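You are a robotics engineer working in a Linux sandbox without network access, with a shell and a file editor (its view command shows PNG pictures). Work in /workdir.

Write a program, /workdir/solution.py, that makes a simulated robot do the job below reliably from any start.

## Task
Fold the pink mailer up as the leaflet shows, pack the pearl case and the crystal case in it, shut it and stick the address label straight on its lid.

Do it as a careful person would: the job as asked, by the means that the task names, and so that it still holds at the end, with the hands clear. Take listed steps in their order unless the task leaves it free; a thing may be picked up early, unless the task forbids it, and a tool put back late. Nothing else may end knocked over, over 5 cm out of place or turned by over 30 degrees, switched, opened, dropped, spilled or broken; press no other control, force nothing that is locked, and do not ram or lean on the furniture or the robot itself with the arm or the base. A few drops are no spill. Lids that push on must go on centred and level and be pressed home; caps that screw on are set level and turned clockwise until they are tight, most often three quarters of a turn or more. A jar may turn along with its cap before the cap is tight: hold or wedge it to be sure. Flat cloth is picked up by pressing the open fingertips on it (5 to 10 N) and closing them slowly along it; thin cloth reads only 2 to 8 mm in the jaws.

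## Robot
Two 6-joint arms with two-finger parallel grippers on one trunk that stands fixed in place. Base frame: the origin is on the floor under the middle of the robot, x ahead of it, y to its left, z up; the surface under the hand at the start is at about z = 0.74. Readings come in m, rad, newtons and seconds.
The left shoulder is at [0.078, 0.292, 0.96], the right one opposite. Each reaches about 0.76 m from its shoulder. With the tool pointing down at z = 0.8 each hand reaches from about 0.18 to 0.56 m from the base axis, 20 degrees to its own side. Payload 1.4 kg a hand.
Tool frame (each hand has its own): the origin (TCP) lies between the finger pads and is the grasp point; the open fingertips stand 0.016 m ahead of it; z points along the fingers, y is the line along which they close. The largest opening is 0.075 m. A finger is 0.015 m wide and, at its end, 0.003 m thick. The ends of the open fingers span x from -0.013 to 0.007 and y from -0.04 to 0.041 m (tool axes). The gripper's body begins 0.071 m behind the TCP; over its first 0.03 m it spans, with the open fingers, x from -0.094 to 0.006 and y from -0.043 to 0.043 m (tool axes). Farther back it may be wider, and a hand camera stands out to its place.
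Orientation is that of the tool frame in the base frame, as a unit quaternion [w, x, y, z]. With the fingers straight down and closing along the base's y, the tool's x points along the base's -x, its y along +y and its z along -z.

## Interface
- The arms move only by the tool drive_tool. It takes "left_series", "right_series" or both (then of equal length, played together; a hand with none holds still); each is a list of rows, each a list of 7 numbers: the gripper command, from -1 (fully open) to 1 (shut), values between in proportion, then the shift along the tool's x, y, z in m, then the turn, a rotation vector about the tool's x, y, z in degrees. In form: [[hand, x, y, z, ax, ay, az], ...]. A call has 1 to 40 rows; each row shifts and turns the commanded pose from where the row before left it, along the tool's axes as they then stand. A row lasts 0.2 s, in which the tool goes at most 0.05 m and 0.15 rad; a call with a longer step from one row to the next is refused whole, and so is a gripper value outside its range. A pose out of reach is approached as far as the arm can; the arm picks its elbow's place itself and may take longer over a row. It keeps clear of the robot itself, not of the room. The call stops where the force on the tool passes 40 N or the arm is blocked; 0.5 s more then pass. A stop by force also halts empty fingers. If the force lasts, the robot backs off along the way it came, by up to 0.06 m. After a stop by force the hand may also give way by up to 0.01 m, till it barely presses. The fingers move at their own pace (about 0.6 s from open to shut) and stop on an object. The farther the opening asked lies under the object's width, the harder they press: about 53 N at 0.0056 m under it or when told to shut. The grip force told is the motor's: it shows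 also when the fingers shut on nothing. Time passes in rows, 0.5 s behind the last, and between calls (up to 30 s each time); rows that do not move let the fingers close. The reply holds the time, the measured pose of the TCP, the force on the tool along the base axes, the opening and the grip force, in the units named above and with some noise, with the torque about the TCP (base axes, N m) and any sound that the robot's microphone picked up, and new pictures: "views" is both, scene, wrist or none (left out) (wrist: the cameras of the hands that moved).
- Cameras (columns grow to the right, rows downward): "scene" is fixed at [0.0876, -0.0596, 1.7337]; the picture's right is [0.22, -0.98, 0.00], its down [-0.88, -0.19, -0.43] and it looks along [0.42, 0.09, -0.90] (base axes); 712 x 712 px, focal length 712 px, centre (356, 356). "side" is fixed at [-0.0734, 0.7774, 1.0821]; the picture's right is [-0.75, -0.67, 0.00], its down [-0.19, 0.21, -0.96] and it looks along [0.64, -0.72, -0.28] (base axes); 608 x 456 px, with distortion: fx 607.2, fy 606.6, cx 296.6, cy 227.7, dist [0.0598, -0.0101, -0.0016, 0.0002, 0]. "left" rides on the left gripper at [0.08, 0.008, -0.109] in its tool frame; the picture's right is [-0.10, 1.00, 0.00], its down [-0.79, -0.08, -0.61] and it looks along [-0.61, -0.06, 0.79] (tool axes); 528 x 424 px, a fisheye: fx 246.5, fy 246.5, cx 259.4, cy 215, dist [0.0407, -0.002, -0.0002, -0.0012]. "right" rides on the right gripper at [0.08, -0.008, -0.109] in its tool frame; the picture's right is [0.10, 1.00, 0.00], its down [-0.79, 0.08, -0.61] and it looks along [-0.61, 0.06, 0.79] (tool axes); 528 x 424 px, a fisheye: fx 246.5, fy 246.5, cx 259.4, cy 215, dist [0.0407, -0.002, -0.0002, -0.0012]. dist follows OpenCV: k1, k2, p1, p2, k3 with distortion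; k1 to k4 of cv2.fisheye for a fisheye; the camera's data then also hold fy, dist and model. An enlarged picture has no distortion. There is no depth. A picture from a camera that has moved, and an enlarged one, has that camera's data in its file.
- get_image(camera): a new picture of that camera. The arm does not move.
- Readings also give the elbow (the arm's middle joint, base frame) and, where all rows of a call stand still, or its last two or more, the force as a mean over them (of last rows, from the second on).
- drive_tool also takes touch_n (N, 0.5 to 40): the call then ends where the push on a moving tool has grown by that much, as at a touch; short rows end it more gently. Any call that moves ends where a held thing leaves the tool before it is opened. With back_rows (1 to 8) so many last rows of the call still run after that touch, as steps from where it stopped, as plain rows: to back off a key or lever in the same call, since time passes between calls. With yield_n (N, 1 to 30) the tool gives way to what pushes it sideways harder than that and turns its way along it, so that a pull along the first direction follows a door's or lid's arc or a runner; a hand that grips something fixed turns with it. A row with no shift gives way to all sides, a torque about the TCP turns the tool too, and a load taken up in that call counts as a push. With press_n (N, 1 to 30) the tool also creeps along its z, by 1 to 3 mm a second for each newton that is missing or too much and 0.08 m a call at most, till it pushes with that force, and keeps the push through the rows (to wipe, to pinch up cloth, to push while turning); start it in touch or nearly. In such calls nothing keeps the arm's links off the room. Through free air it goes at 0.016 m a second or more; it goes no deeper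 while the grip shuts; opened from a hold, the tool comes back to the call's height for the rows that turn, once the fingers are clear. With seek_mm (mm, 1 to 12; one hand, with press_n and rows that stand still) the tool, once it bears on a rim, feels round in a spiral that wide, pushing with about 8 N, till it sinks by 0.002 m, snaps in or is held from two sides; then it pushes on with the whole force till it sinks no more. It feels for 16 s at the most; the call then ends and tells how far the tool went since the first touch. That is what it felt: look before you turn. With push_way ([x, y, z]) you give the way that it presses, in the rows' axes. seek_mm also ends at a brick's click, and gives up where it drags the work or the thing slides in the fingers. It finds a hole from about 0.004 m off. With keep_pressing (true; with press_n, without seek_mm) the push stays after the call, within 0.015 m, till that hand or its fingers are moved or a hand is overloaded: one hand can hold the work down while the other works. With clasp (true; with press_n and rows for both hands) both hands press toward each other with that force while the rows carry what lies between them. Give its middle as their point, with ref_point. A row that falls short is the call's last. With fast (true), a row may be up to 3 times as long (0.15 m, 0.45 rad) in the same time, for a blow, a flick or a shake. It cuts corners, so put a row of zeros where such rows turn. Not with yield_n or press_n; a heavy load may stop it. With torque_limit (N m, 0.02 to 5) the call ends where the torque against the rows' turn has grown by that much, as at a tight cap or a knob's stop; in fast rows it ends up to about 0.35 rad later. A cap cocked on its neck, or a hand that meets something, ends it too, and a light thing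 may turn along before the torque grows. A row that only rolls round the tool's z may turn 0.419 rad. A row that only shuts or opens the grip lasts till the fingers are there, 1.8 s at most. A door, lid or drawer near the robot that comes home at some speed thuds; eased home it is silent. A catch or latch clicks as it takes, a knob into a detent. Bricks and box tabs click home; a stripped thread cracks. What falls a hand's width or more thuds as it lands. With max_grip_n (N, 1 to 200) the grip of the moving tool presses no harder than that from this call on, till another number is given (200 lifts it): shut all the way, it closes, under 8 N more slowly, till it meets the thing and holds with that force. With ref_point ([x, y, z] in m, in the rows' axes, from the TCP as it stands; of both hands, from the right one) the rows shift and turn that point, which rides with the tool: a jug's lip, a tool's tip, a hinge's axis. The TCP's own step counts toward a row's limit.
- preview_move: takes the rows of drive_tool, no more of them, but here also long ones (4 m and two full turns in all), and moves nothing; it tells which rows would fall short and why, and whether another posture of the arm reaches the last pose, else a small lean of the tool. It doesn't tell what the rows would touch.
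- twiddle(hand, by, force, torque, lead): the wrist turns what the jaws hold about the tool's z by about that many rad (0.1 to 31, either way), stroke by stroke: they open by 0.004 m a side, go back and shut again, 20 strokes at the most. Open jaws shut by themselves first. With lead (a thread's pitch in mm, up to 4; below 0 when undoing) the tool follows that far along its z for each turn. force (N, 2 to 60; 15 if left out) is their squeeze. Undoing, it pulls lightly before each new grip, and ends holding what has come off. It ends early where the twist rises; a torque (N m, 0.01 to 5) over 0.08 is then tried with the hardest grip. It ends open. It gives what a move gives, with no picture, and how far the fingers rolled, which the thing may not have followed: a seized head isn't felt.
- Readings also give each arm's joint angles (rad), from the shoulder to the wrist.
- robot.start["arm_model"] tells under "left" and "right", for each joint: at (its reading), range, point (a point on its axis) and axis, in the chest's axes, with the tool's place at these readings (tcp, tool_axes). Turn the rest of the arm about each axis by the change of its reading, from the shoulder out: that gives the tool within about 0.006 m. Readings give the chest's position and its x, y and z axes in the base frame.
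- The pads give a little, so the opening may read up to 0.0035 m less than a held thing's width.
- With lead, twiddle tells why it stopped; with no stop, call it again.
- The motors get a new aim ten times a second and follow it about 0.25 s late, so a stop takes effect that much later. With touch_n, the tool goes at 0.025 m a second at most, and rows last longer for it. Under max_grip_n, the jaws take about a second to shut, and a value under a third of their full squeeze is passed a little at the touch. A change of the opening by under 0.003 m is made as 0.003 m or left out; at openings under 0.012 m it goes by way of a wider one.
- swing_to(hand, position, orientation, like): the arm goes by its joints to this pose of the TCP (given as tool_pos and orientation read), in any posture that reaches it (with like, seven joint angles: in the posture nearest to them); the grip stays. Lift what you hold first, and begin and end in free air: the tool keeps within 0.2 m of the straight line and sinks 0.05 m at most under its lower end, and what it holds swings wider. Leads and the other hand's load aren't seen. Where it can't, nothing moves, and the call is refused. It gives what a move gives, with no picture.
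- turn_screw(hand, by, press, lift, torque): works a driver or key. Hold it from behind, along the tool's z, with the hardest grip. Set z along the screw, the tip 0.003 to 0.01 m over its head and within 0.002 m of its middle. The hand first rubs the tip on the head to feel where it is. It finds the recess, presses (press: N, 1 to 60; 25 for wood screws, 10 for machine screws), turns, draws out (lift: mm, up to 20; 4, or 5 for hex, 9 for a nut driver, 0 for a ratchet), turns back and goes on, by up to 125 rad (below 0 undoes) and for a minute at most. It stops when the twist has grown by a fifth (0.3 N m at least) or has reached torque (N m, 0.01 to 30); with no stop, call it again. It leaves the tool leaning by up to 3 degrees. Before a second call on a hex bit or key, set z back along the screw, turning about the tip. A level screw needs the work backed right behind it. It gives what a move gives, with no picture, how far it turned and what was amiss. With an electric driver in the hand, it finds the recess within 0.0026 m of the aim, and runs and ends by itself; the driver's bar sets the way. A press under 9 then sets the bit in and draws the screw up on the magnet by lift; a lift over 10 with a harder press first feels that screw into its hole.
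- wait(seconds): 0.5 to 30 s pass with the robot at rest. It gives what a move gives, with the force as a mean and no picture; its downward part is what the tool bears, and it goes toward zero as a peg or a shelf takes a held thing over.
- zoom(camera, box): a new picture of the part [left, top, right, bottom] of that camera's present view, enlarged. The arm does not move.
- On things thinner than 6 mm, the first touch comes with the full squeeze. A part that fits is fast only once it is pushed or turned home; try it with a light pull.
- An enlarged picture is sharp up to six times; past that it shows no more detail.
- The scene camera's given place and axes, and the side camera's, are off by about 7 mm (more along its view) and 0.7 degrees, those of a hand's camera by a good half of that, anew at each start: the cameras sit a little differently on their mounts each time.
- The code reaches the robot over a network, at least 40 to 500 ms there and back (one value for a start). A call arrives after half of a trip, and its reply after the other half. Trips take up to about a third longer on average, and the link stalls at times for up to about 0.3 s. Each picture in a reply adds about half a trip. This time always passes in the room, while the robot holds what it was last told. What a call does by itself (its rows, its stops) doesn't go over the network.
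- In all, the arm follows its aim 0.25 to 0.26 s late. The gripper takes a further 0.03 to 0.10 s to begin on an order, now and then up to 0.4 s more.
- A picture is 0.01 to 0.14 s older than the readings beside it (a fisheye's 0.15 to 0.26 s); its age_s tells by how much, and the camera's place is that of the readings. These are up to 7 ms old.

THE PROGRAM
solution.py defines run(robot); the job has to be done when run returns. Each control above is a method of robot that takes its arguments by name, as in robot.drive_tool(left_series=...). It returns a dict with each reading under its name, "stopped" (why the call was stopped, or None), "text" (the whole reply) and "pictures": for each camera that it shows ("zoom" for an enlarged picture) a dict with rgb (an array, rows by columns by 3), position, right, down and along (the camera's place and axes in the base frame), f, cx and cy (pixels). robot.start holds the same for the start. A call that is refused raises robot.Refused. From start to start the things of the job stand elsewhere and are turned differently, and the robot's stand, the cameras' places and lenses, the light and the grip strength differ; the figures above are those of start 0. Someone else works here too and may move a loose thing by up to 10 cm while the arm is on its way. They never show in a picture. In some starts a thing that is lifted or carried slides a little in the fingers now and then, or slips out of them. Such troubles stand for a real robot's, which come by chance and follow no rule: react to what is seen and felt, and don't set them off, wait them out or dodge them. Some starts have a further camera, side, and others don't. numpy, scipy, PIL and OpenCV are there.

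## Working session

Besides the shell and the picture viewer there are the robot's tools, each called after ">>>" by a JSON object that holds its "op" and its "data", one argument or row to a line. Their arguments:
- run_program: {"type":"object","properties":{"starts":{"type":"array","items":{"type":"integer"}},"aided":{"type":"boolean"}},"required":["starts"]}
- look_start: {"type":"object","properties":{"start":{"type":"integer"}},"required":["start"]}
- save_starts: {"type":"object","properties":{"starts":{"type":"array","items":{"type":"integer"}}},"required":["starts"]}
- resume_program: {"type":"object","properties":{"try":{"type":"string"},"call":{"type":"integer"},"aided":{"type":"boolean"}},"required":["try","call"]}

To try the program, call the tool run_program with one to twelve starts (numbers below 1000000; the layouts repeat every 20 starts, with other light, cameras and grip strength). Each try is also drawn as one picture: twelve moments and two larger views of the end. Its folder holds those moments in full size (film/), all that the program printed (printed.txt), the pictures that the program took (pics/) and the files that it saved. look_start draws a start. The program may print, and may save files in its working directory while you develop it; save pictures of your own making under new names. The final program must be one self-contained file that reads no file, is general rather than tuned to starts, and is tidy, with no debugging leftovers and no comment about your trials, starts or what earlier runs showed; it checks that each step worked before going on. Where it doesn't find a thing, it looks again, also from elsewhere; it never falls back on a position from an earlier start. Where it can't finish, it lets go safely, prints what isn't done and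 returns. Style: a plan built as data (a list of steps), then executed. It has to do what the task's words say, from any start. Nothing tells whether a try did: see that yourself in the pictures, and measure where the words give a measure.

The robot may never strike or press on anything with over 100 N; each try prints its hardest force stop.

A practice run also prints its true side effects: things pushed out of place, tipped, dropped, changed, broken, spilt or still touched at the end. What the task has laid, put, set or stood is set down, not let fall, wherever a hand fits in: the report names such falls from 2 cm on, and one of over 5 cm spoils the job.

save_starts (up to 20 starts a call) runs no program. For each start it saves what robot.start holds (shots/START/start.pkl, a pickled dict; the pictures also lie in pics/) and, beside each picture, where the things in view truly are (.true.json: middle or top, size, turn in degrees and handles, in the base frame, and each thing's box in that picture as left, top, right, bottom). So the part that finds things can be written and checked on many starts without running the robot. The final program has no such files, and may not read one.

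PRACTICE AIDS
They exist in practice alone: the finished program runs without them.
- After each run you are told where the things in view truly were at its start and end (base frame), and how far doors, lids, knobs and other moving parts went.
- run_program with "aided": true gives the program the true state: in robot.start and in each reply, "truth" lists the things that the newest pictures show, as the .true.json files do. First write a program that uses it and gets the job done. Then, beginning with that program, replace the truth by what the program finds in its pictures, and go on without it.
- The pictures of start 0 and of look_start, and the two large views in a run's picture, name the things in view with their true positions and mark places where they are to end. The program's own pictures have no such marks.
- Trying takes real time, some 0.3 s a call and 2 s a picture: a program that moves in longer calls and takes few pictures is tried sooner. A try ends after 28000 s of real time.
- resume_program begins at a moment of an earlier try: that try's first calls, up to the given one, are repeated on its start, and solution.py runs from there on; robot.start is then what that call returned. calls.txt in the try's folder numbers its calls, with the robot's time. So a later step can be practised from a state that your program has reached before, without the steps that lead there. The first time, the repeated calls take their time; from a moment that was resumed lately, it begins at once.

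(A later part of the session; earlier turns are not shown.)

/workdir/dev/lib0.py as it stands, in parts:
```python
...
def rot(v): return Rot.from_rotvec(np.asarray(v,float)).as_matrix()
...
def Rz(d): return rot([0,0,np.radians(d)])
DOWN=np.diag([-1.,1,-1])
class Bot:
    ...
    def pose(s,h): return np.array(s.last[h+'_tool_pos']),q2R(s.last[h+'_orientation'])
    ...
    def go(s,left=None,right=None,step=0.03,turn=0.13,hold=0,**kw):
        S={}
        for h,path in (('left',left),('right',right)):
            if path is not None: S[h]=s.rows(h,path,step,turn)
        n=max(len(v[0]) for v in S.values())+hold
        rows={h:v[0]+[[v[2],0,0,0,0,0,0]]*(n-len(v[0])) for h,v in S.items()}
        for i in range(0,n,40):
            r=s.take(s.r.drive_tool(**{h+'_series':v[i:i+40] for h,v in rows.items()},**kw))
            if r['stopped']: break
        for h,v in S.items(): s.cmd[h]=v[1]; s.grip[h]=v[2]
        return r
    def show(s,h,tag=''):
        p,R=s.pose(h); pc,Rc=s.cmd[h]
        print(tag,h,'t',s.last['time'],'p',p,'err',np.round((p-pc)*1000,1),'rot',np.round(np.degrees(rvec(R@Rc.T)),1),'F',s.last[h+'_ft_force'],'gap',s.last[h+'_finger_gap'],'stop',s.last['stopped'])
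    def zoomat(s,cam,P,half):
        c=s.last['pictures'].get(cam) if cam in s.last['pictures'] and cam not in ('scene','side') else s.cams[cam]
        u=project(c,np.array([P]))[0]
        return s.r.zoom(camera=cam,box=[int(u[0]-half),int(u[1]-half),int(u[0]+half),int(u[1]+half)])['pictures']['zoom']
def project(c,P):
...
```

```bash
cd /workdir; d=$(ls -d runs/* | tail -1); cat $d/printed.txt | cut -c1-250; ls $d/pics | grep png | tr '\n' ' '
```

```text
time: 3.2
left_tool_pos: [0.2784, 0.4201, 0.979]
left_orientation: [-0.002, 0.001, 1.0, 0.004]
left_ft_force: [-0.8, -0.1, -0.5]
left_wrist_torque: [0.01, 0.0, 0.0]
left_finger_gap: 0.075
left_grasp_force: 0.1
left_joint angles: [-0.426, 0.061, 0.0, 1.766, 1.312, 1.578, -0.426]
left_elbow: [0.0931, 0.3152, 1.2229]
right_tool_pos: [0.2499, -0.4512, 0.9798]
right_orientation: [-0.001, 0.001, 1.0, -0.002]
right_ft_force: [-1.6, 1.7, -0.2]
right_wrist_torque: [-0.01, 0.0, 0.01]
right_finger_gap: 0.075
right_grasp_force: 0.0
right_joint angles: [-0.572, 0.024, 0.0, 1.801, 1.316, 1.574, -0.571]
right_elbow: [0.0819, -0.3139, 1.2239]
left joints allow a turn about the tool's z of: [1.571, -2.618]
right joints allow a turn about the tool's z of: [2.793, -1.396]
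chest position: [-0.0001, -0.0, 0.96]
chest axes: [[1.0, 0.0, 0.0], [0.0, 1.0, 0.0], [0.0, 0.0, 1.0]]
1.6025488376617432
 left t 3.2 p [0.2784 0.4201 0.979 ] err [-1.6  0.1 -1. ] rot [ 0.5  0.2 -0.1] F [-0.8, -0.1, -0.5] gap 0.075 stop None
 right t 3.2 p [ 0.2499 -0.4512  0.9798] err [-0.1 -1.2 -0.2] rot [-0.2  0.1 -0.1] F [-1.6, 1.7, -0.2] gap 0.075 stop None
 left t 4.1 p [0.2784 0.4201 0.979 ] err [-1.6  0.1 -1. ] rot [ 0.5  0.1 -0.1] F [-1.8, -0.3, 0.0] gap 0.075 stop None
 left t 5.0 p [0.2784 0.4202 0.979 ] err [-1.6  0.2 -1. ] rot [ 0.5  0.1 -0.1] F [-0.7, -0.2, -0.9] gap 0.075 stop None
 left t 5.8 p [0.2784 0.4202 0.979 ] err [-1.6  0.2 -1. ] rot [ 0.5  0.1 -0.1] F [-0.4, -1.0, 0.4] gap 0.075 stop None
 left t 11.0 p [0.2603 0.3998 0.8805] err [ 0.3 -0.2  0.5] rot [ 0.1 -0.   0.1] F [0.5, 0.2, 0.3] gap 0.075 stop None
 left t 13.4 p [0.2604 0.3996 0.8801] err [ 0.4 -0.4  0.1] rot [ 0.2 -0.1  0.2] F [0.2, -0.4, 0.6] gap 0.0 stop None
 left t 17.9 p [0.2598 0.4003 0.8796] err [-0.2  0.3 -0.4] rot [ 0.1  0.3 -0.3] F [-0.4, 0.2, 0.0] gap 0.0 stop None
 left t 20.3 p [0.2598 0.4004 0.8802] err [-0.2  0.4  0.2] rot [ 0.3 -0.  -0.1] F [-0.5, -1.9, 0.3] gap 0.0749 stop None
17.827912092208862 23.4
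000_left.png 000_right.png 000_scene.png 000_side.png 001_scene.png 005_zoom.png 006_zoom.png 007_zoom.png 008_zoom.png 009_zoom.png 010_zoom.png 011_zoom.png 012_zoom.png 013_zoom.png 014_zoom.png 015_zoom.png 018_zoom.png 019_zoom.png 021_zoom.png 022_zoom.png 025_zoom.png 026_zoom.png 028_zoom.png 029_zoom.png 030_left.png 032_zoom.png 
```

```bash
cd /workdir; cat > dev/mont <<'E'
#!/usr/bin/env python3
"""mont RUN cols size n1 n2 ... : montage of pictures by call number (RUN '-' = newest) -> view/m.png"""
import sys,glob,cv2,numpy as np,os
run=sys.argv[1]
run=sorted(glob.glob('/workdir/runs/*'),key=os.path.getmtime)[-1] if run=='-' else glob.glob('/workdir/runs/'+run+'*')[0]
cols,size=int(sys.argv[2]),int(sys.argv[3]); fs=[]
for a in sys.argv[4:]:
    fs+=sorted(glob.glob(f'{run}/pics/{int(a):03d}_*.png') if a.isdigit() else (glob.glob(f'{run}/pics/*{a}*.png') or glob.glob(f'{run}/{a}*.png') or glob.glob(f'{run}/{a}*.jpg')))
ims=[]
for f in fs:
    im=cv2.imread(f); k=size/im.shape[1]; im=cv2.resize(im,None,fx=k,fy=k,interpolation=cv2.INTER_AREA)
    im=im[:,:size]
    cv2.putText(im,os.path.basename(f)[:-4],(3,14),0,0.45,(0,255,255),1); ims.append(im)
rows=[]
for i in range(0,len(ims),cols):
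    r=ims[i:i+cols]; H=max(x.shape[0] for x in r); R=np.zeros((H,size*cols,3),np.uint8)
    for j,x in enumerate(r): R[:x.shape[0],j*size:j*size+x.shape[1]]=x
    rows.append(R)
cv2.imwrite('/workdir/view/m.png',np.vstack(rows)); print(run,len(ims))
E
chmod +x dev/mont; dev/mont - 4 450 18 21 25 28 19 22 26 29 14 15 30 32
```

```text
/workdir/runs/003_start0 12
```

View /workdir/view/m.png

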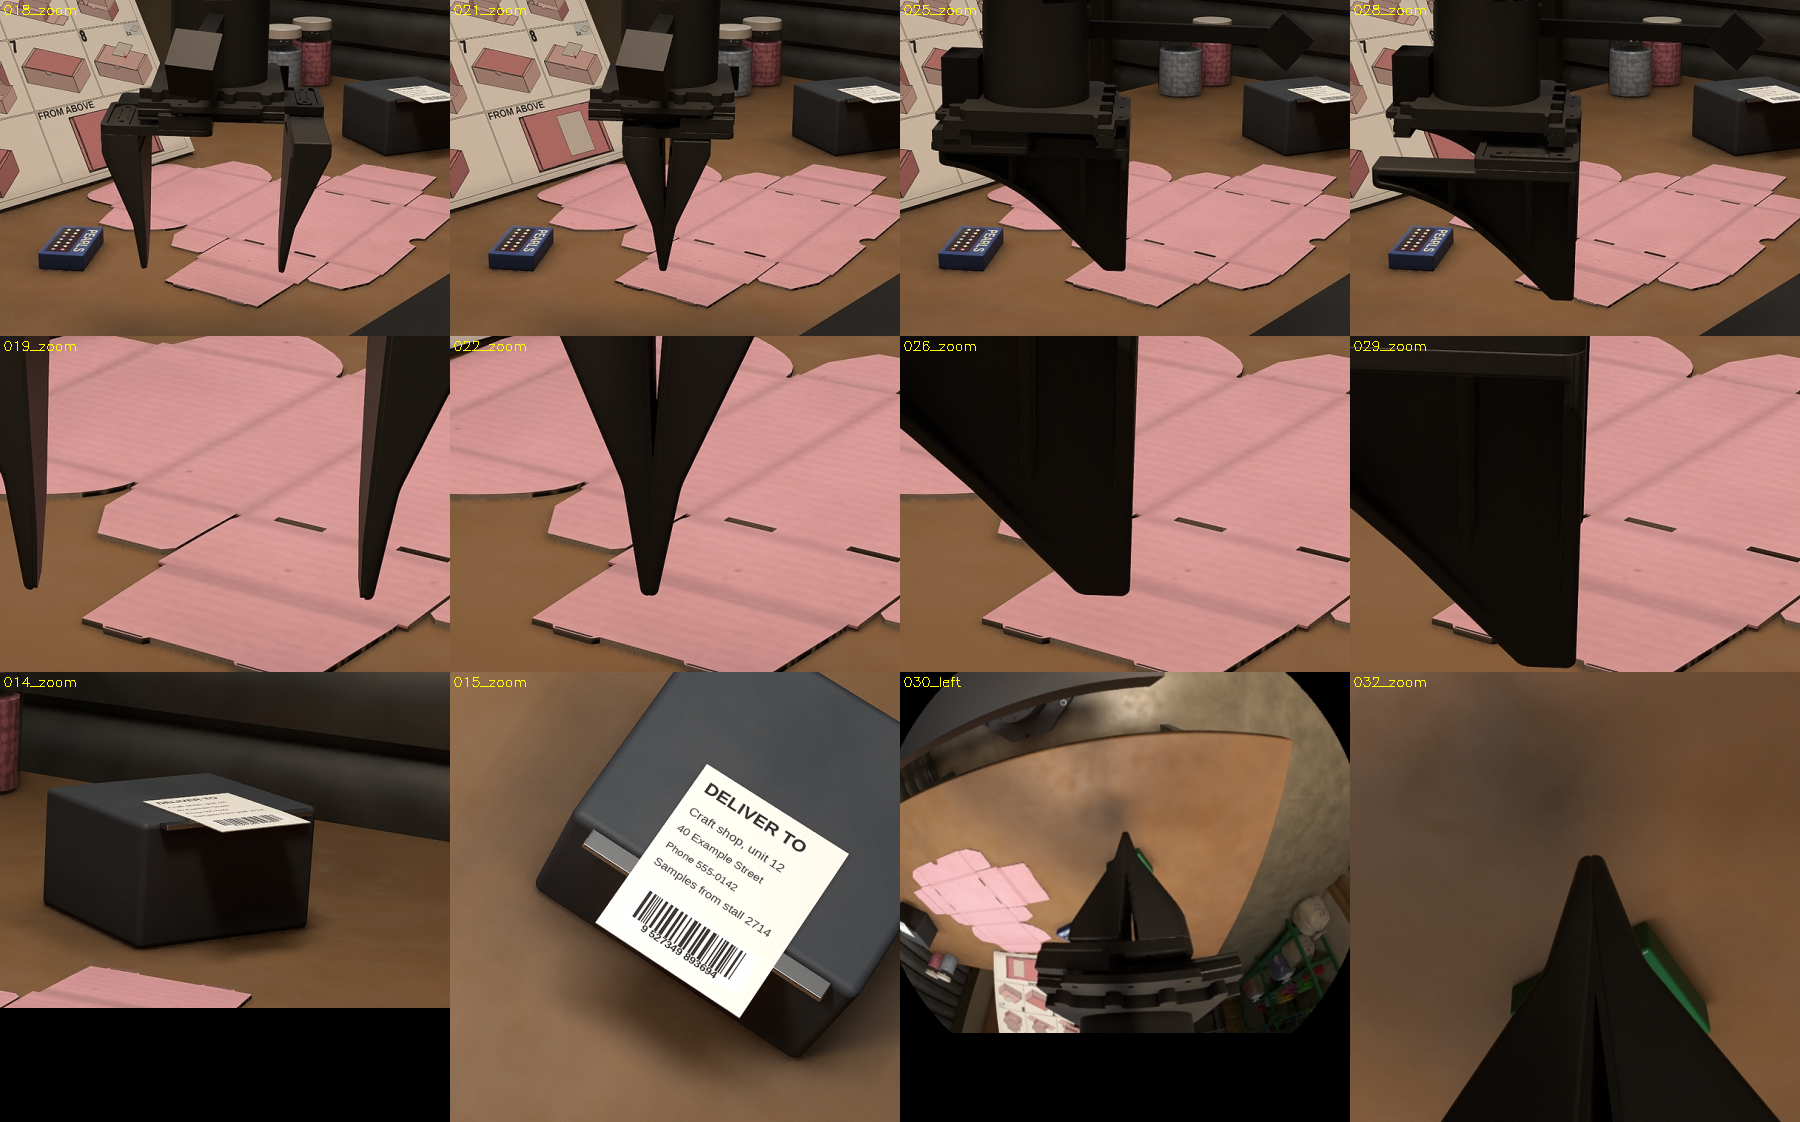

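```bash
cd /workdir; cat > dev/rect.py <<'E'
import sys,json,glob; sys.path.insert(0,'/workdir/dev')
from lib0 import *
def load(f):
    c=json.load(open(f[:-4]+'.json')); c={k:(np.array(v) if isinstance(v,list) else v) for k,v in c.items()}
    c['rgb']=cv2.imread(f)[:,:,::-1].copy(); return c
if __name__=='__main__':
    M=np.array([0.447,0.032,0.742]); R=Rz(-81.3)
    s=4000; xs=np.arange(-0.24,0.24,1/s); ys=np.arange(0.29,-0.14,-1/s)
    X,Y=np.meshgrid(xs,ys); P=M+np.stack([X,Y,0*X],-1).reshape(-1,3)@R.T
    out=None
    for n in range(5,14):
        c=load(f'/workdir/runs/003_start0/pics/{n:03d}_zoom.png')
        u=project(c,P).reshape(*X.shape,2).astype(np.float32)-0.5
        im=cv2.remap(c['rgb'],u[...,0],u[...,1],cv2.INTER_LINEAR)
        m=(u[...,0]>2)&(u[...,0]<709)&(u[...,1]>2)&(u[...,1]<709)
        if out is None: out=im
        else: out[m]=im[m]
    cv2.imwrite('/workdir/view/blank.png',out[:,:,::-1])
    cv2.imwrite('/workdir/view/m.png',cv2.resize(out[:,:,::-1],None,fx=0.75,fy=0.75,interpolation=cv2.INTER_AREA))
E
python3 dev/rect.py
```

```text
(no output)
```

View /workdir/view/m.png

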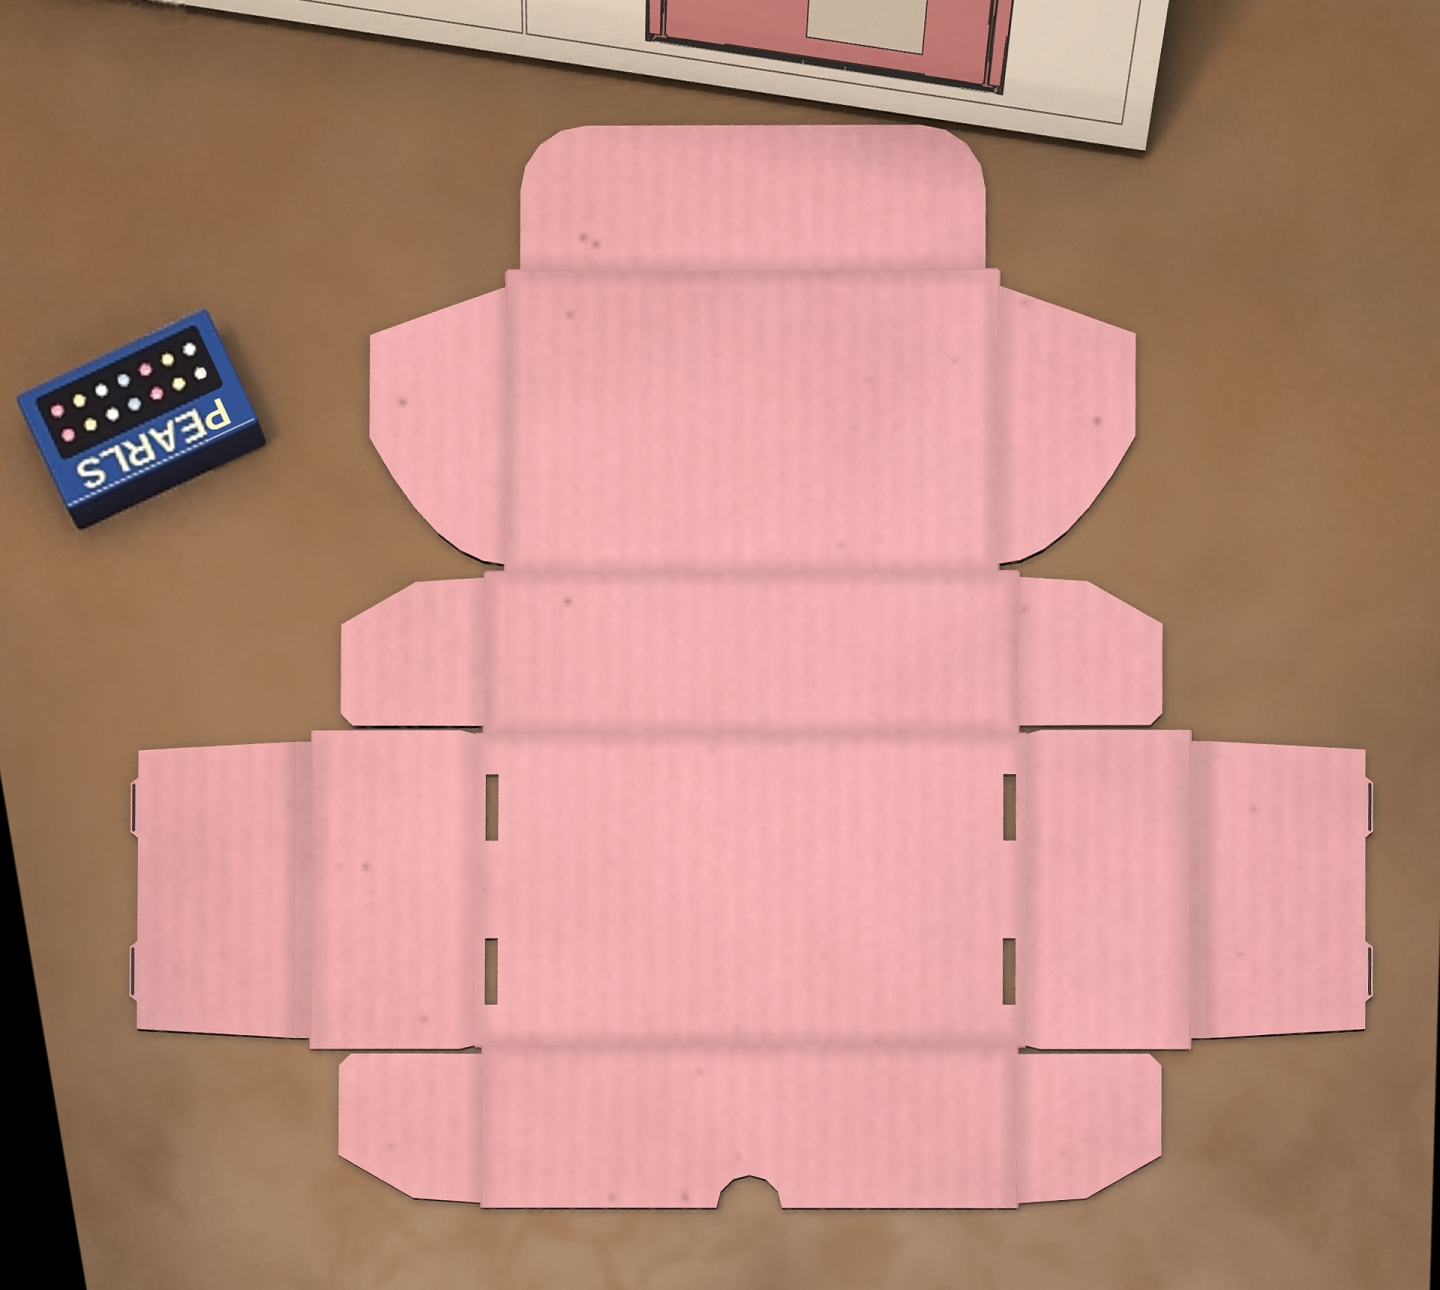

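```bash
cd /workdir
cd dev; cat >> lib0.py <<'E'
class Kin:
    def __init__(s,m,chest=np.array([0,0,0.96])):
        i=[0,1,3,4,5,6]; s.at=np.array(m['at'])[i]; s.rng=np.array(m['range'])[i]
        s.pt=np.array(m['point'])[i]+chest; s.ax=np.array(m['axis'])[i]; s.ax/=np.linalg.norm(s.ax,axis=1)[:,None]
        s.p=np.array(m['tcp'])+chest; U,_,V=np.linalg.svd(np.array(m['tool_axes']).T); s.R=U@V
    def fk(s,q):
        R=np.eye(3); t=np.zeros(3); A=[]; P=[]
        for a,p,d in zip(s.ax,s.pt,q-s.at):
            A.append(R@a); P.append(R@p+t); Q=cv2.Rodrigues(a*d)[0]; t=t+R@(p-Q@p); R=R@Q
        p=R@s.p+t; A=np.array(A); P=np.array(P)
        return p,R@s.R,np.vstack([np.cross(A,p-P).T,A.T]),P
    def ik(s,p,R,q=None):
        q=s.at.copy() if q is None else np.array(q,float)
        for i in range(60):
            p0,R0,J,_=s.fk(q); e=np.r_[p-p0,0.2*cv2.Rodrigues(R@R0.T)[0].ravel()]; J[3:]*=0.2
            if np.linalg.norm(e)<1e-5: break
            d=np.linalg.solve(J.T@J+1e-5*np.eye(6),J.T@e); q=q+d*min(1,0.4/np.abs(d).max())
        return q,np.linalg.norm(e),np.minimum(q-s.rng[:,0],s.rng[:,1]-q).min()
def ori(body_az,tilt=0,lean_az=0):
    """body_az: azimuth of tool -x when upright; the hand's back end leans by tilt toward lean_az"""
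    a=np.radians(lean_az); return rot(np.radians(tilt)*np.array([-np.sin(a),np.cos(a),0]))@Rz(body_az)@DOWN
TIP=np.array([0.001,0,0.016])
def tip(P,R,g=None):
    p=np.asarray(P,float)-R@TIP
    return (p,R) if g is None else (p,R,g)
def angles(r):
    return {t['name'][12:]:t['now'] for t in r.get('truth',[]) if 'now' in t and abs(t['now'])>0.4}
def base(r):
    return [(t['centre'],t['yaw'],t['tilt']) for t in r.get('truth',[]) if t['name']=='pink mailer']
E
cat > e2.py <<'E'
def run(robot):
    b=Bot(robot); b.cams=robot.start['pictures']
    M=np.array([0.447,0.032,0.74]); R=Rz(-81.3)
    W=lambda x,y,z: M+R@np.array([x,y,z])/1000
    RL=ori(8.7,25,98.7); RR=ori(8.7-80,25,188.7)
    b.go(left=[tip(W(-70,30,200),RL,1),tip(W(-70,30,30),RL)],right=[tip(W(45,-122,150),RR,1),tip(W(45,-122,30),RR)],hold=2); b.show('left'); b.show('right')
    for z in (10,5,0,-5,-10,-15):
        b.go(left=[tip(W(-70,30,z),RL)],hold=3); b.show('left',z)
    for z in (10,6,3,0,-3,-6,-9):
        b.go(right=[tip(W(45,-122,z),RR)],hold=3); b.show('right',z)
    b.zoomat('side',W(45,-110,10),50)
    robot.get_image(camera='right'); robot.get_image(camera='left'); robot.get_image(camera='scene'); robot.get_image(camera='side')
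E
./mk lib0.py e2.py
```

```text
built
```

>>> {"op": "run_program", "data": {
  "starts": [0],
  "aided": true
}}

```text
start 0: the program ran to its end; ended at 23 s after 19 calls; force stops 1, the hardest at 40 N; side effects: parcel is still touched; picture: runs/004_start0/film.png
truly, at the start (base frame, m): pink mailer middle [0.447, 0.032, 0.741], turned -81.0 degrees; pearl case middle [0.569, 0.256, 0.748], turned 124.0 degrees; pink mailer inside top [0.451, 0.033, 0.742], turned -81.0 degrees; crystal case middle [0.394, 0.397, 0.748], turned -64.0 degrees; address label middle [0.505, -0.27, 0.815], turned -115.0 degrees; pink mailer right front ear middle [0.386, -0.09, 0.741], turned to -0.0 degrees (shut 90.0, open 0.0); pink mailer front wall middle [0.368, 0.02, 0.741], turned to 0.0 degrees (shut 90.0, open 0.0); pink mailer right outer wall middle [0.465, -0.086, 0.741], turned to -0.0 degrees (shut 90.0, open 0.0); pink mailer right wall top middle [0.469, -0.116, 0.741], turned to 0.0 degrees (shut 90.0, open 0.0); pink mailer right inner wall middle [0.474, -0.145, 0.741], turned to 0.0 degrees (shut 90.0, open 0.0); pink mailer left front ear middle [0.353, 0.131, 0.741], turned to -0.0 degrees (shut 90.0, open 0.0); pink mailer right back ear middle [0.541, -0.067, 0.741], turned to 0.0 degrees (shut 90.0, open 0.0); pink mailer left wall top middle [0.424, 0.18, 0.741], turned to 0.0 degrees (shut 90.0, open 0.0); pink mailer left inner wall middle [0.42, 0.209, 0.741], turned to 0.0 degrees (shut 90.0, open 0.0); pink mailer back wall middle [0.525, 0.044, 0.741], turned to -0.0 degrees (shut 90.0, open 0.0); pink mailer left outer wall middle [0.429, 0.15, 0.741], turned to -0.0 degrees (shut 90.0, open 0.0)
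truly, at the end (base frame, m): pink mailer middle [0.446, 0.029, 0.741], turned -81.0 degrees; pearl case middle [0.569, 0.256, 0.748], turned 124.0 degrees; pink mailer inside top [0.45, 0.03, 0.742], turned -81.0 degrees; crystal case middle [0.394, 0.397, 0.748], turned -64.0 degrees; address label middle [0.505, -0.27, 0.815], turned -115.0 degrees; pink mailer left outer wall middle [0.428, 0.148, 0.741], turned to 0.0 degrees (shut 90.0, open 0.0); pink mailer left back ear middle [0.506, 0.152, 0.741], turned to 0.0 degrees (shut 90.0, open 0.0); pink mailer front wall middle [0.368, 0.017, 0.741], turned to 0.1 degrees (shut 90.0, open 0.0); pink mailer right front ear middle [0.387, -0.093, 0.741], turned to -0.0 degrees (shut 90.0, open 0.0); pink mailer left wall top middle [0.423, 0.177, 0.741], turned to -0.0 degrees (shut 90.0, open 0.0); pink mailer back wall middle [0.525, 0.042, 0.741], turned to 0.0 degrees (shut 90.0, open 0.0); pink mailer left inner wall middle [0.419, 0.206, 0.741], turned to -0.0 degrees (shut 90.0, open 0.0); pink mailer left front ear middle [0.352, 0.128, 0.741], turned to 0.0 degrees (shut 90.0, open 0.0); pink mailer left lid wing middle [0.588, 0.155, 0.741], turned to 0.0 degrees (shut 90.0, open 0.0); pink mailer right outer wall middle [0.465, -0.089, 0.741], turned to 0.1 degrees (shut 90.0, open 0.0); pink mailer lid middle [0.602, 0.054, 0.741], turned to -0.0 degrees (shut 90.0, open 0.0)
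truly, parts that move: pink mailer right front ear turns from 90 (shut) to 0 (open) degrees: -0 at the start, -0 to -0 on the way, -0 at the end; pink mailer front wall turns from 90 (shut) to 0 (open) degrees: 0 at the start, 0 to 0.1 on the way, 0.1 at the end; pink mailer right outer wall turns from 90 (shut) to 0 (open) degrees: -0 at the start, -0 to 0.1 on the way, 0.1 at the end; pink mailer right wall top turns from 90 (shut) to 0 (open) degrees: 0 at the start, 0 to 0 on the way, 0 at the end; pink mailer right inner wall turns from 90 (shut) to 0 (open) degrees: 0 at the start, 0 to 0 on the way, 0 at the end; pink mailer left front ear turns from 90 (shut) to 0 (open) degrees: -0 at the start, -0 to -0 on the way, 0 at the end; pink mailer right back ear turns from 90 (shut) to 0 (open) degrees: 0 at the start, 0 to 0 on the way, 0 at the end; pink mailer left wall top turns from 90 (shut) to 0 (open) degrees: 0 at the start, 0 to 0 on the way, -0 at the end
 left t 4.0 p [0.4672 0.1129 0.7862] err [1.2 0.3 1.7] rot [ 0.1 -0.2  0. ] F [0.0, 0.1, 0.2] gap 0.0 stop None
 right t 4.0 p [ 0.3266 -0.0313  0.7865] err [-0.2  1.6  1.9] rot [0.2 0.1 0.1] F [-0.2, -0.2, 1.2] gap 0.0 stop None
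10 left t 5.5 p [0.4677 0.1134 0.7659] err [1.7 0.8 1.4] rot [ 0.1 -0.1  0.1] F [-0.7, 0.9, 0.3] gap 0.0 stop None
5 left t 6.9 p [0.4672 0.1139 0.7608] err [1.2 1.3 1.3] rot [ 0.2 -0.   0.2] F [-0.7, -0.1, -0.2] gap 0.0 stop None
0 left t 8.3 p [0.4671 0.1141 0.7566] err [1.1 1.5 2.1] rot [ 0.1 -0.   0.2] F [-0.1, -0.4, 1.7] gap 0.0 stop None
-5 left t 9.8 p [0.4661 0.1124 0.7553] err [ 0.1 -0.2  5.8] rot [-0.6  0.3  0.2] F [-0.7, 2.3, 6.9] gap 0.0 stop None
-10 left t 11.2 p [0.4655 0.1123 0.7544] err [-0.5 -0.3  9.9] rot [-1.4  0.6  0.2] F [-0.1, 4.0, 11.2] gap 0.0 stop None
-15 left t 12.7 p [0.4652 0.1115 0.7532] err [-0.8 -1.1 13.7] rot [-1.9  0.8  0.4] F [-2.4, 7.8, 17.8] gap 0.0 stop None
10 right t 14.1 p [ 0.3256 -0.0337  0.7658] err [-1.2 -0.8  1.2] rot [0.2 0.1 0. ] F [-0.1, -0.4, 0.7] gap 0.0 stop None
6 right t 15.6 p [ 0.3255 -0.0342  0.7627] err [-1.3 -1.3  2.1] rot [0.1 0.2 0.1] F [-4.3, -3.0, 10.8] gap 0.0 stop None
3 right t 17.0 p [ 0.3254 -0.0344  0.7617] err [-1.4 -1.5  4.1] rot [-0.   0.3  0.1] F [-8.4, -6.8, 21.6] gap 0.0 stop None
0 right t 18.4 p [ 0.3248 -0.0346  0.7602] err [-2.  -1.7  5.6] rot [-0.1  0.5  0. ] F [-10.1, -9.7, 30.7] gap 0.0 stop None
-3 right t 19.5 p [ 0.3256 -0.0333  0.7623] err [-1.2 -0.4 10.7] rot [ 0.2  0.5 -0.2] F [-6.4, -4.8, 19.7] gap 0.0 stop stopped in row 3 (right hand): the force on the tool passed its limit at 40 N (the readings are from after the stop); the commanded pose is now the measured one
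-6 right t 21.0 p [ 0.3257 -0.0339  0.761 ] err [-1.1 -1.  12.4] rot [ 0.1  0.5 -0.2] F [-9.5, -9.6, 28.7] gap 0.0 stop None
-9 right t 22.4 p [ 0.3241 -0.0345  0.7579] err [-2.7 -1.6 12.3] rot [-0.3  0.9 -0. ] F [-10.2, -9.5, 31.0] gap 0.0 stop None
```

```bash
cd /workdir; ls runs/004*/pics | grep png | tr '\n' ' '; dev/mont - 3 560 $(ls runs/004*/pics | grep png | grep -v ^000 | cut -c1-3)
```

```text
000_left.png 000_right.png 000_scene.png 000_side.png 019_zoom.png 020_right.png 021_left.png 022_scene.png 023_side.png /workdir/runs/004_start0 5
```

View /workdir/view/m.png

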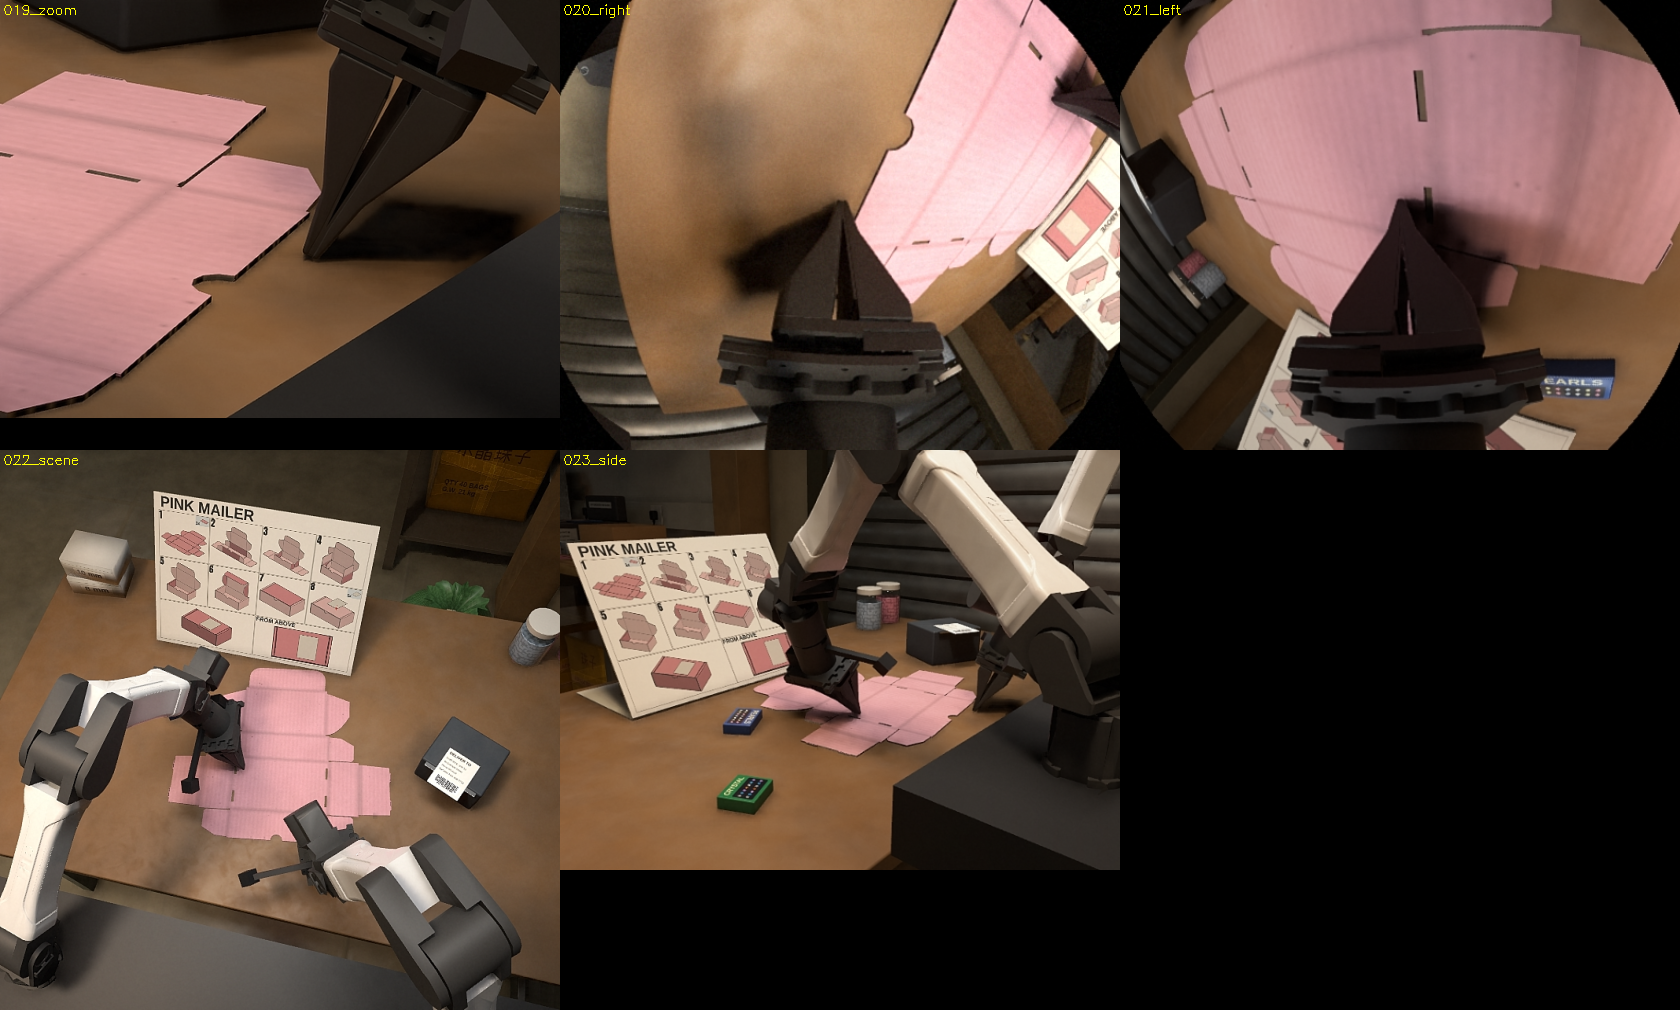

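```bash
cd /workdir/dev; cat > e2.py <<'E'
def run(robot):
    b=Bot(robot); b.cams=robot.start['pictures']
    M=np.array([0.447,0.032,0.74]); R=Rz(-81.3)
    W=lambda x,y,z: M+R@np.array([x,y,z])/1000
    RL=ori(8.7,25,98.7); RR=ori(8.7-90,25,188.7)
    b.go(left=[tip(W(-70,30,200),RL,1),tip(W(-70,30,30),RL)],right=[tip(W(45,-122,150),RR,1),tip(W(45,-122,30),RR)],hold=2)
    b.go(left=[tip(W(-70,30,-10),RL)],right=[tip(W(45,-122,7),RR)],step=0.005,hold=2); b.show('right')
    def st(y,z,pic=False):
        r=b.go(right=[tip(W(45,y,z),RR)],hold=2,step=0.005); p=R.T@(b.pose('right')[0]+b.pose('right')[1]@TIP-M)*1000
        print(round(y),round(z),np.round(p,1),np.round(R.T@r['right_ft_force'],1),angles(r),base(r))
        if pic: b.zoomat('side',W(45,-100,20),50)
    robot.get_image(camera='scene')
    for y in (-114,-111,-108,-105,-102,-99): st(y,7,y in(-108,-99))
    for z in (9,11,14,18,24): st(-99,z,z in(11,14,18,24))
E
./mk lib0.py e2.py
```

```text
built
```

>>> {"op": "run_program", "data": {
  "starts": [0],
  "aided": true
}}

```text
start 0: the program ran to its end; ended at 21 s after 20 calls; force stops 0; side effects: none; picture: runs/005_start0/film.png
truly, at the start (base frame, m): pink mailer middle [0.447, 0.032, 0.741], turned -81.0 degrees; pearl case middle [0.569, 0.256, 0.748], turned 124.0 degrees; pink mailer inside top [0.451, 0.033, 0.742], turned -81.0 degrees; crystal case middle [0.394, 0.397, 0.748], turned -64.0 degrees; address label middle [0.505, -0.27, 0.815], turned -115.0 degrees; pink mailer right front ear middle [0.386, -0.09, 0.741], turned to -0.0 degrees (shut 90.0, open 0.0); pink mailer front wall middle [0.368, 0.02, 0.741], turned to 0.0 degrees (shut 90.0, open 0.0); pink mailer right outer wall middle [0.465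, -0.086, 0.741], turned to -0.0 degrees (shut 90.0, open 0.0); pink mailer right wall top middle [0.469, -0.116, 0.741], turned to 0.0 degrees (shut 90.0, open 0.0); pink mailer right inner wall middle [0.474, -0.145, 0.741], turned to 0.0 degrees (shut 90.0, open 0.0); pink mailer left front ear middle [0.353, 0.131, 0.741], turned to -0.0 degrees (shut 90.0, open 0.0); pink mailer right back ear middle [0.541, -0.067, 0.741], turned to 0.0 degrees (shut 90.0, open 0.0); pink mailer left wall top middle [0.424, 0.18, 0.741], turned to 0.0 degrees (shut 90.0, open 0.0); pink mailer left inner wall middle [0.42, 0.209, 0.741], turned to 0.0 degrees (shut 90.0, open 0.0); pink mailer back wall middle [0.525, 0.044, 0.741], turned to -0.0 degrees (shut 90.0, open 0.0); pink mailer left outer wall middle [0.429, 0.15, 0.741], turned to -0.0 degrees (shut 90.0, open 0.0)
truly, at the end (base frame, m): pink mailer middle [0.447, 0.032, 0.741], turned -81.0 degrees; pearl case middle [0.569, 0.256, 0.748], turned 124.0 degrees; pink mailer inside top [0.451, 0.033, 0.742], turned -81.0 degrees; crystal case middle [0.394, 0.397, 0.748], turned -64.0 degrees; address label middle [0.505, -0.27, 0.815], turned -115.0 degrees; pink mailer left outer wall middle [0.429, 0.15, 0.741], turned to -0.0 degrees (shut 90.0, open 0.0); pink mailer left back ear middle [0.507, 0.154, 0.741], turned to 0.0 degrees (shut 90.0, open 0.0); pink mailer left wall top middle [0.424, 0.18, 0.741], turned to 0.0 degrees (shut 90.0, open 0.0); pink mailer back wall middle [0.525, 0.044, 0.741], turned to -0.0 degrees (shut 90.0, open 0.0); pink mailer left inner wall middle [0.42, 0.209, 0.741], turned to 0.0 degrees (shut 90.0, open 0.0); pink mailer left front ear middle [0.353, 0.131, 0.741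], turned to -0.0 degrees (shut 90.0, open 0.0); pink mailer left lid wing middle [0.588, 0.157, 0.741], turned to 0.0 degrees (shut 90.0, open 0.0); pink mailer front wall middle [0.368, 0.02, 0.741], turned to 0.0 degrees (shut 90.0, open 0.0); pink mailer lid middle [0.603, 0.056, 0.741], turned to -0.0 degrees (shut 90.0, open 0.0); pink mailer right front ear middle [0.386, -0.09, 0.741], turned to -0.0 degrees (shut 90.0, open 0.0); pink mailer right outer wall middle [0.465, -0.086, 0.741], turned to -0.0 degrees (shut 90.0, open 0.0)
truly, parts that move: pink mailer right front ear turns from 90 (shut) to 0 (open) degrees: -0 at the start, -0 to -0 on the way, -0 at the end; pink mailer front wall turns from 90 (shut) to 0 (open) degrees: 0 at the start, 0 to 0 on the way, 0 at the end; pink mailer right outer wall turns from 90 (shut) to 0 (open) degrees: -0 at the start, -0 to -0 on the way, -0 at the end; pink mailer right wall top turns from 90 (shut) to 0 (open) degrees: 0 at the start, 0 to 0 on the way, 0 at the end; pink mailer right inner wall turns from 90 (shut) to 0 (open) degrees: 0 at the start, 0 to 0 on the way, 0 at the end; pink mailer left front ear turns from 90 (shut) to 0 (open) degrees: -0 at the start, -0 to -0 on the way, -0 at the end; pink mailer right back ear turns from 90 (shut) to 0 (open) degrees: 0 at the start, 0 to 0 on the way, 0 at the end; pink mailer left wall top turns from 90 (shut) to 0 (open) degrees: 0 at the start, 0 to 0 on the way, 0 at the end
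 right t 5.9 p [ 0.3265 -0.0357  0.8854] err [ -0.2  -2.8 123.9] rot [-1.2  1.4  5.8] F [-0.4, -0.5, 0.6] gap 0.0 stop None
-114 7 [  47.3 -114.5  130.1] [ 0.3 -0.6 -0.1] {} [([0.447, 0.032, 0.741], -81.0, 0)]
-111 7 [  47.4 -111.2  130.3] [ 0.9 -0.8 -0.6] {} [([0.447, 0.032, 0.741], -81.0, 0)]
-108 7 [  46.5 -109.5  129.8] [-0.4 -1.1 -1. ] {} [([0.447, 0.032, 0.741], -81.0, 0)]
-105 7 [  46.6 -106.5  129.8] [-0.2 -0.2 -0.3] {} [([0.447, 0.032, 0.741], -81.0, 0)]
-102 7 [  46.9 -103.3  129.1] [-0.2  0.5  0.5] {} [([0.447, 0.032, 0.741], -81.0, 0)]
-99 7 [  46.8 -100.2  130.4] [-0.4 -0.6 -0.1] {} [([0.447, 0.032, 0.741], -81.0, 0)]
-99 9 [  46.9 -100.5  131.3] [-0.4  0.2 -0.9] {} [([0.447, 0.032, 0.741], -81.0, 0)]
-99 11 [  47.  -100.1  132.5] [-1.   0.2  0.8] {} [([0.447, 0.032, 0.741], -81.0, 0)]
-99 14 [ 46.  -99.9 135.8] [-0.7 -0.3 -1.2] {} [([0.447, 0.032, 0.741], -81.0, 0)]
-99 18 [ 45.8 -99.3 139.7] [-0.2 -0.2 -0.4] {} [([0.447, 0.032, 0.741], -81.0, 0)]
-99 24 [ 45.6 -99.  146.2] [ 0.1  0.4 -0.2] {} [([0.447, 0.032, 0.741], -81.0, 0)]
```

```bash
cd /workdir; dev/mont - 3 500 zoom
```

```text
/workdir/runs/005_start0 6
```

View /workdir/view/m.png

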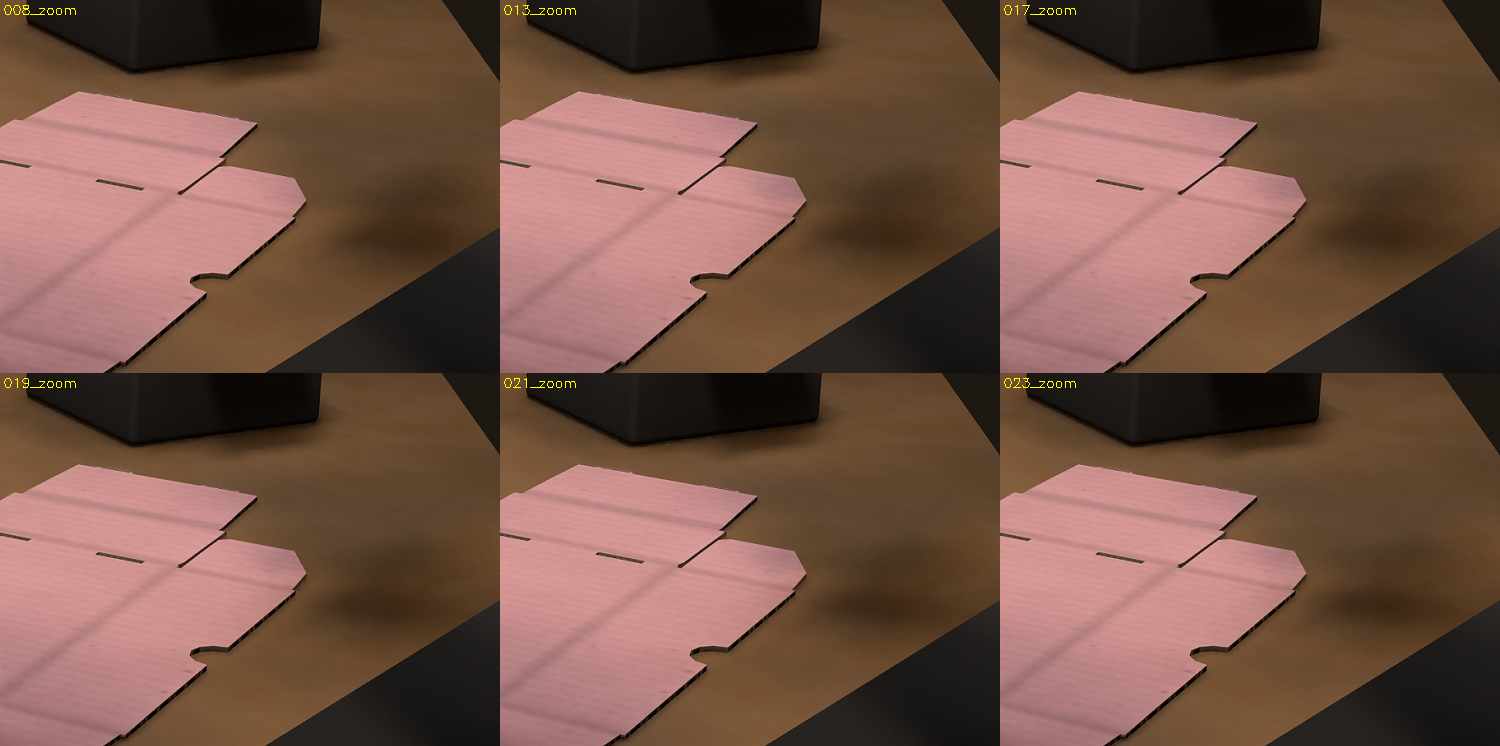

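```bash
cd /workdir/dev; python3 - <<'E'
s=open('lib0.py').read()
s=s.replace("""            if r['stopped']: break
        for h,v in S.items(): s.cmd[h]=v[1]; s.grip[h]=v[2]
""","""            extra=[l for l in r['text'].split('\\n') if not l.startswith(('left','right','time','chest'))]
            if extra: print('  !!',extra)
            if r['stopped']: break
        for h,v in S.items():
            s.cmd[h]=s.pose(h) if r['stopped'] and 'measured' in r['stopped'] else v[1]; s.grip[h]=v[2]
""")
open('lib0.py','w').write(s)
s=open('e2.py').read()
s=s.replace("    b.go(left=[tip(W(-70,30,200)","    b.go(right=[tip(W(45,-122,150),RR,1),tip(W(45,-122,100),RR,1)]); b.show('right'); print(b.last['text']); b.cmd['right']=b.pose('right'); RR=ori(8.7-78,25,188.7)\n    b.go(left=[tip(W(-70,30,200)")
open('e2.py','w').write(s)
E
./mk lib0.py e2.py
```

```text
built
```

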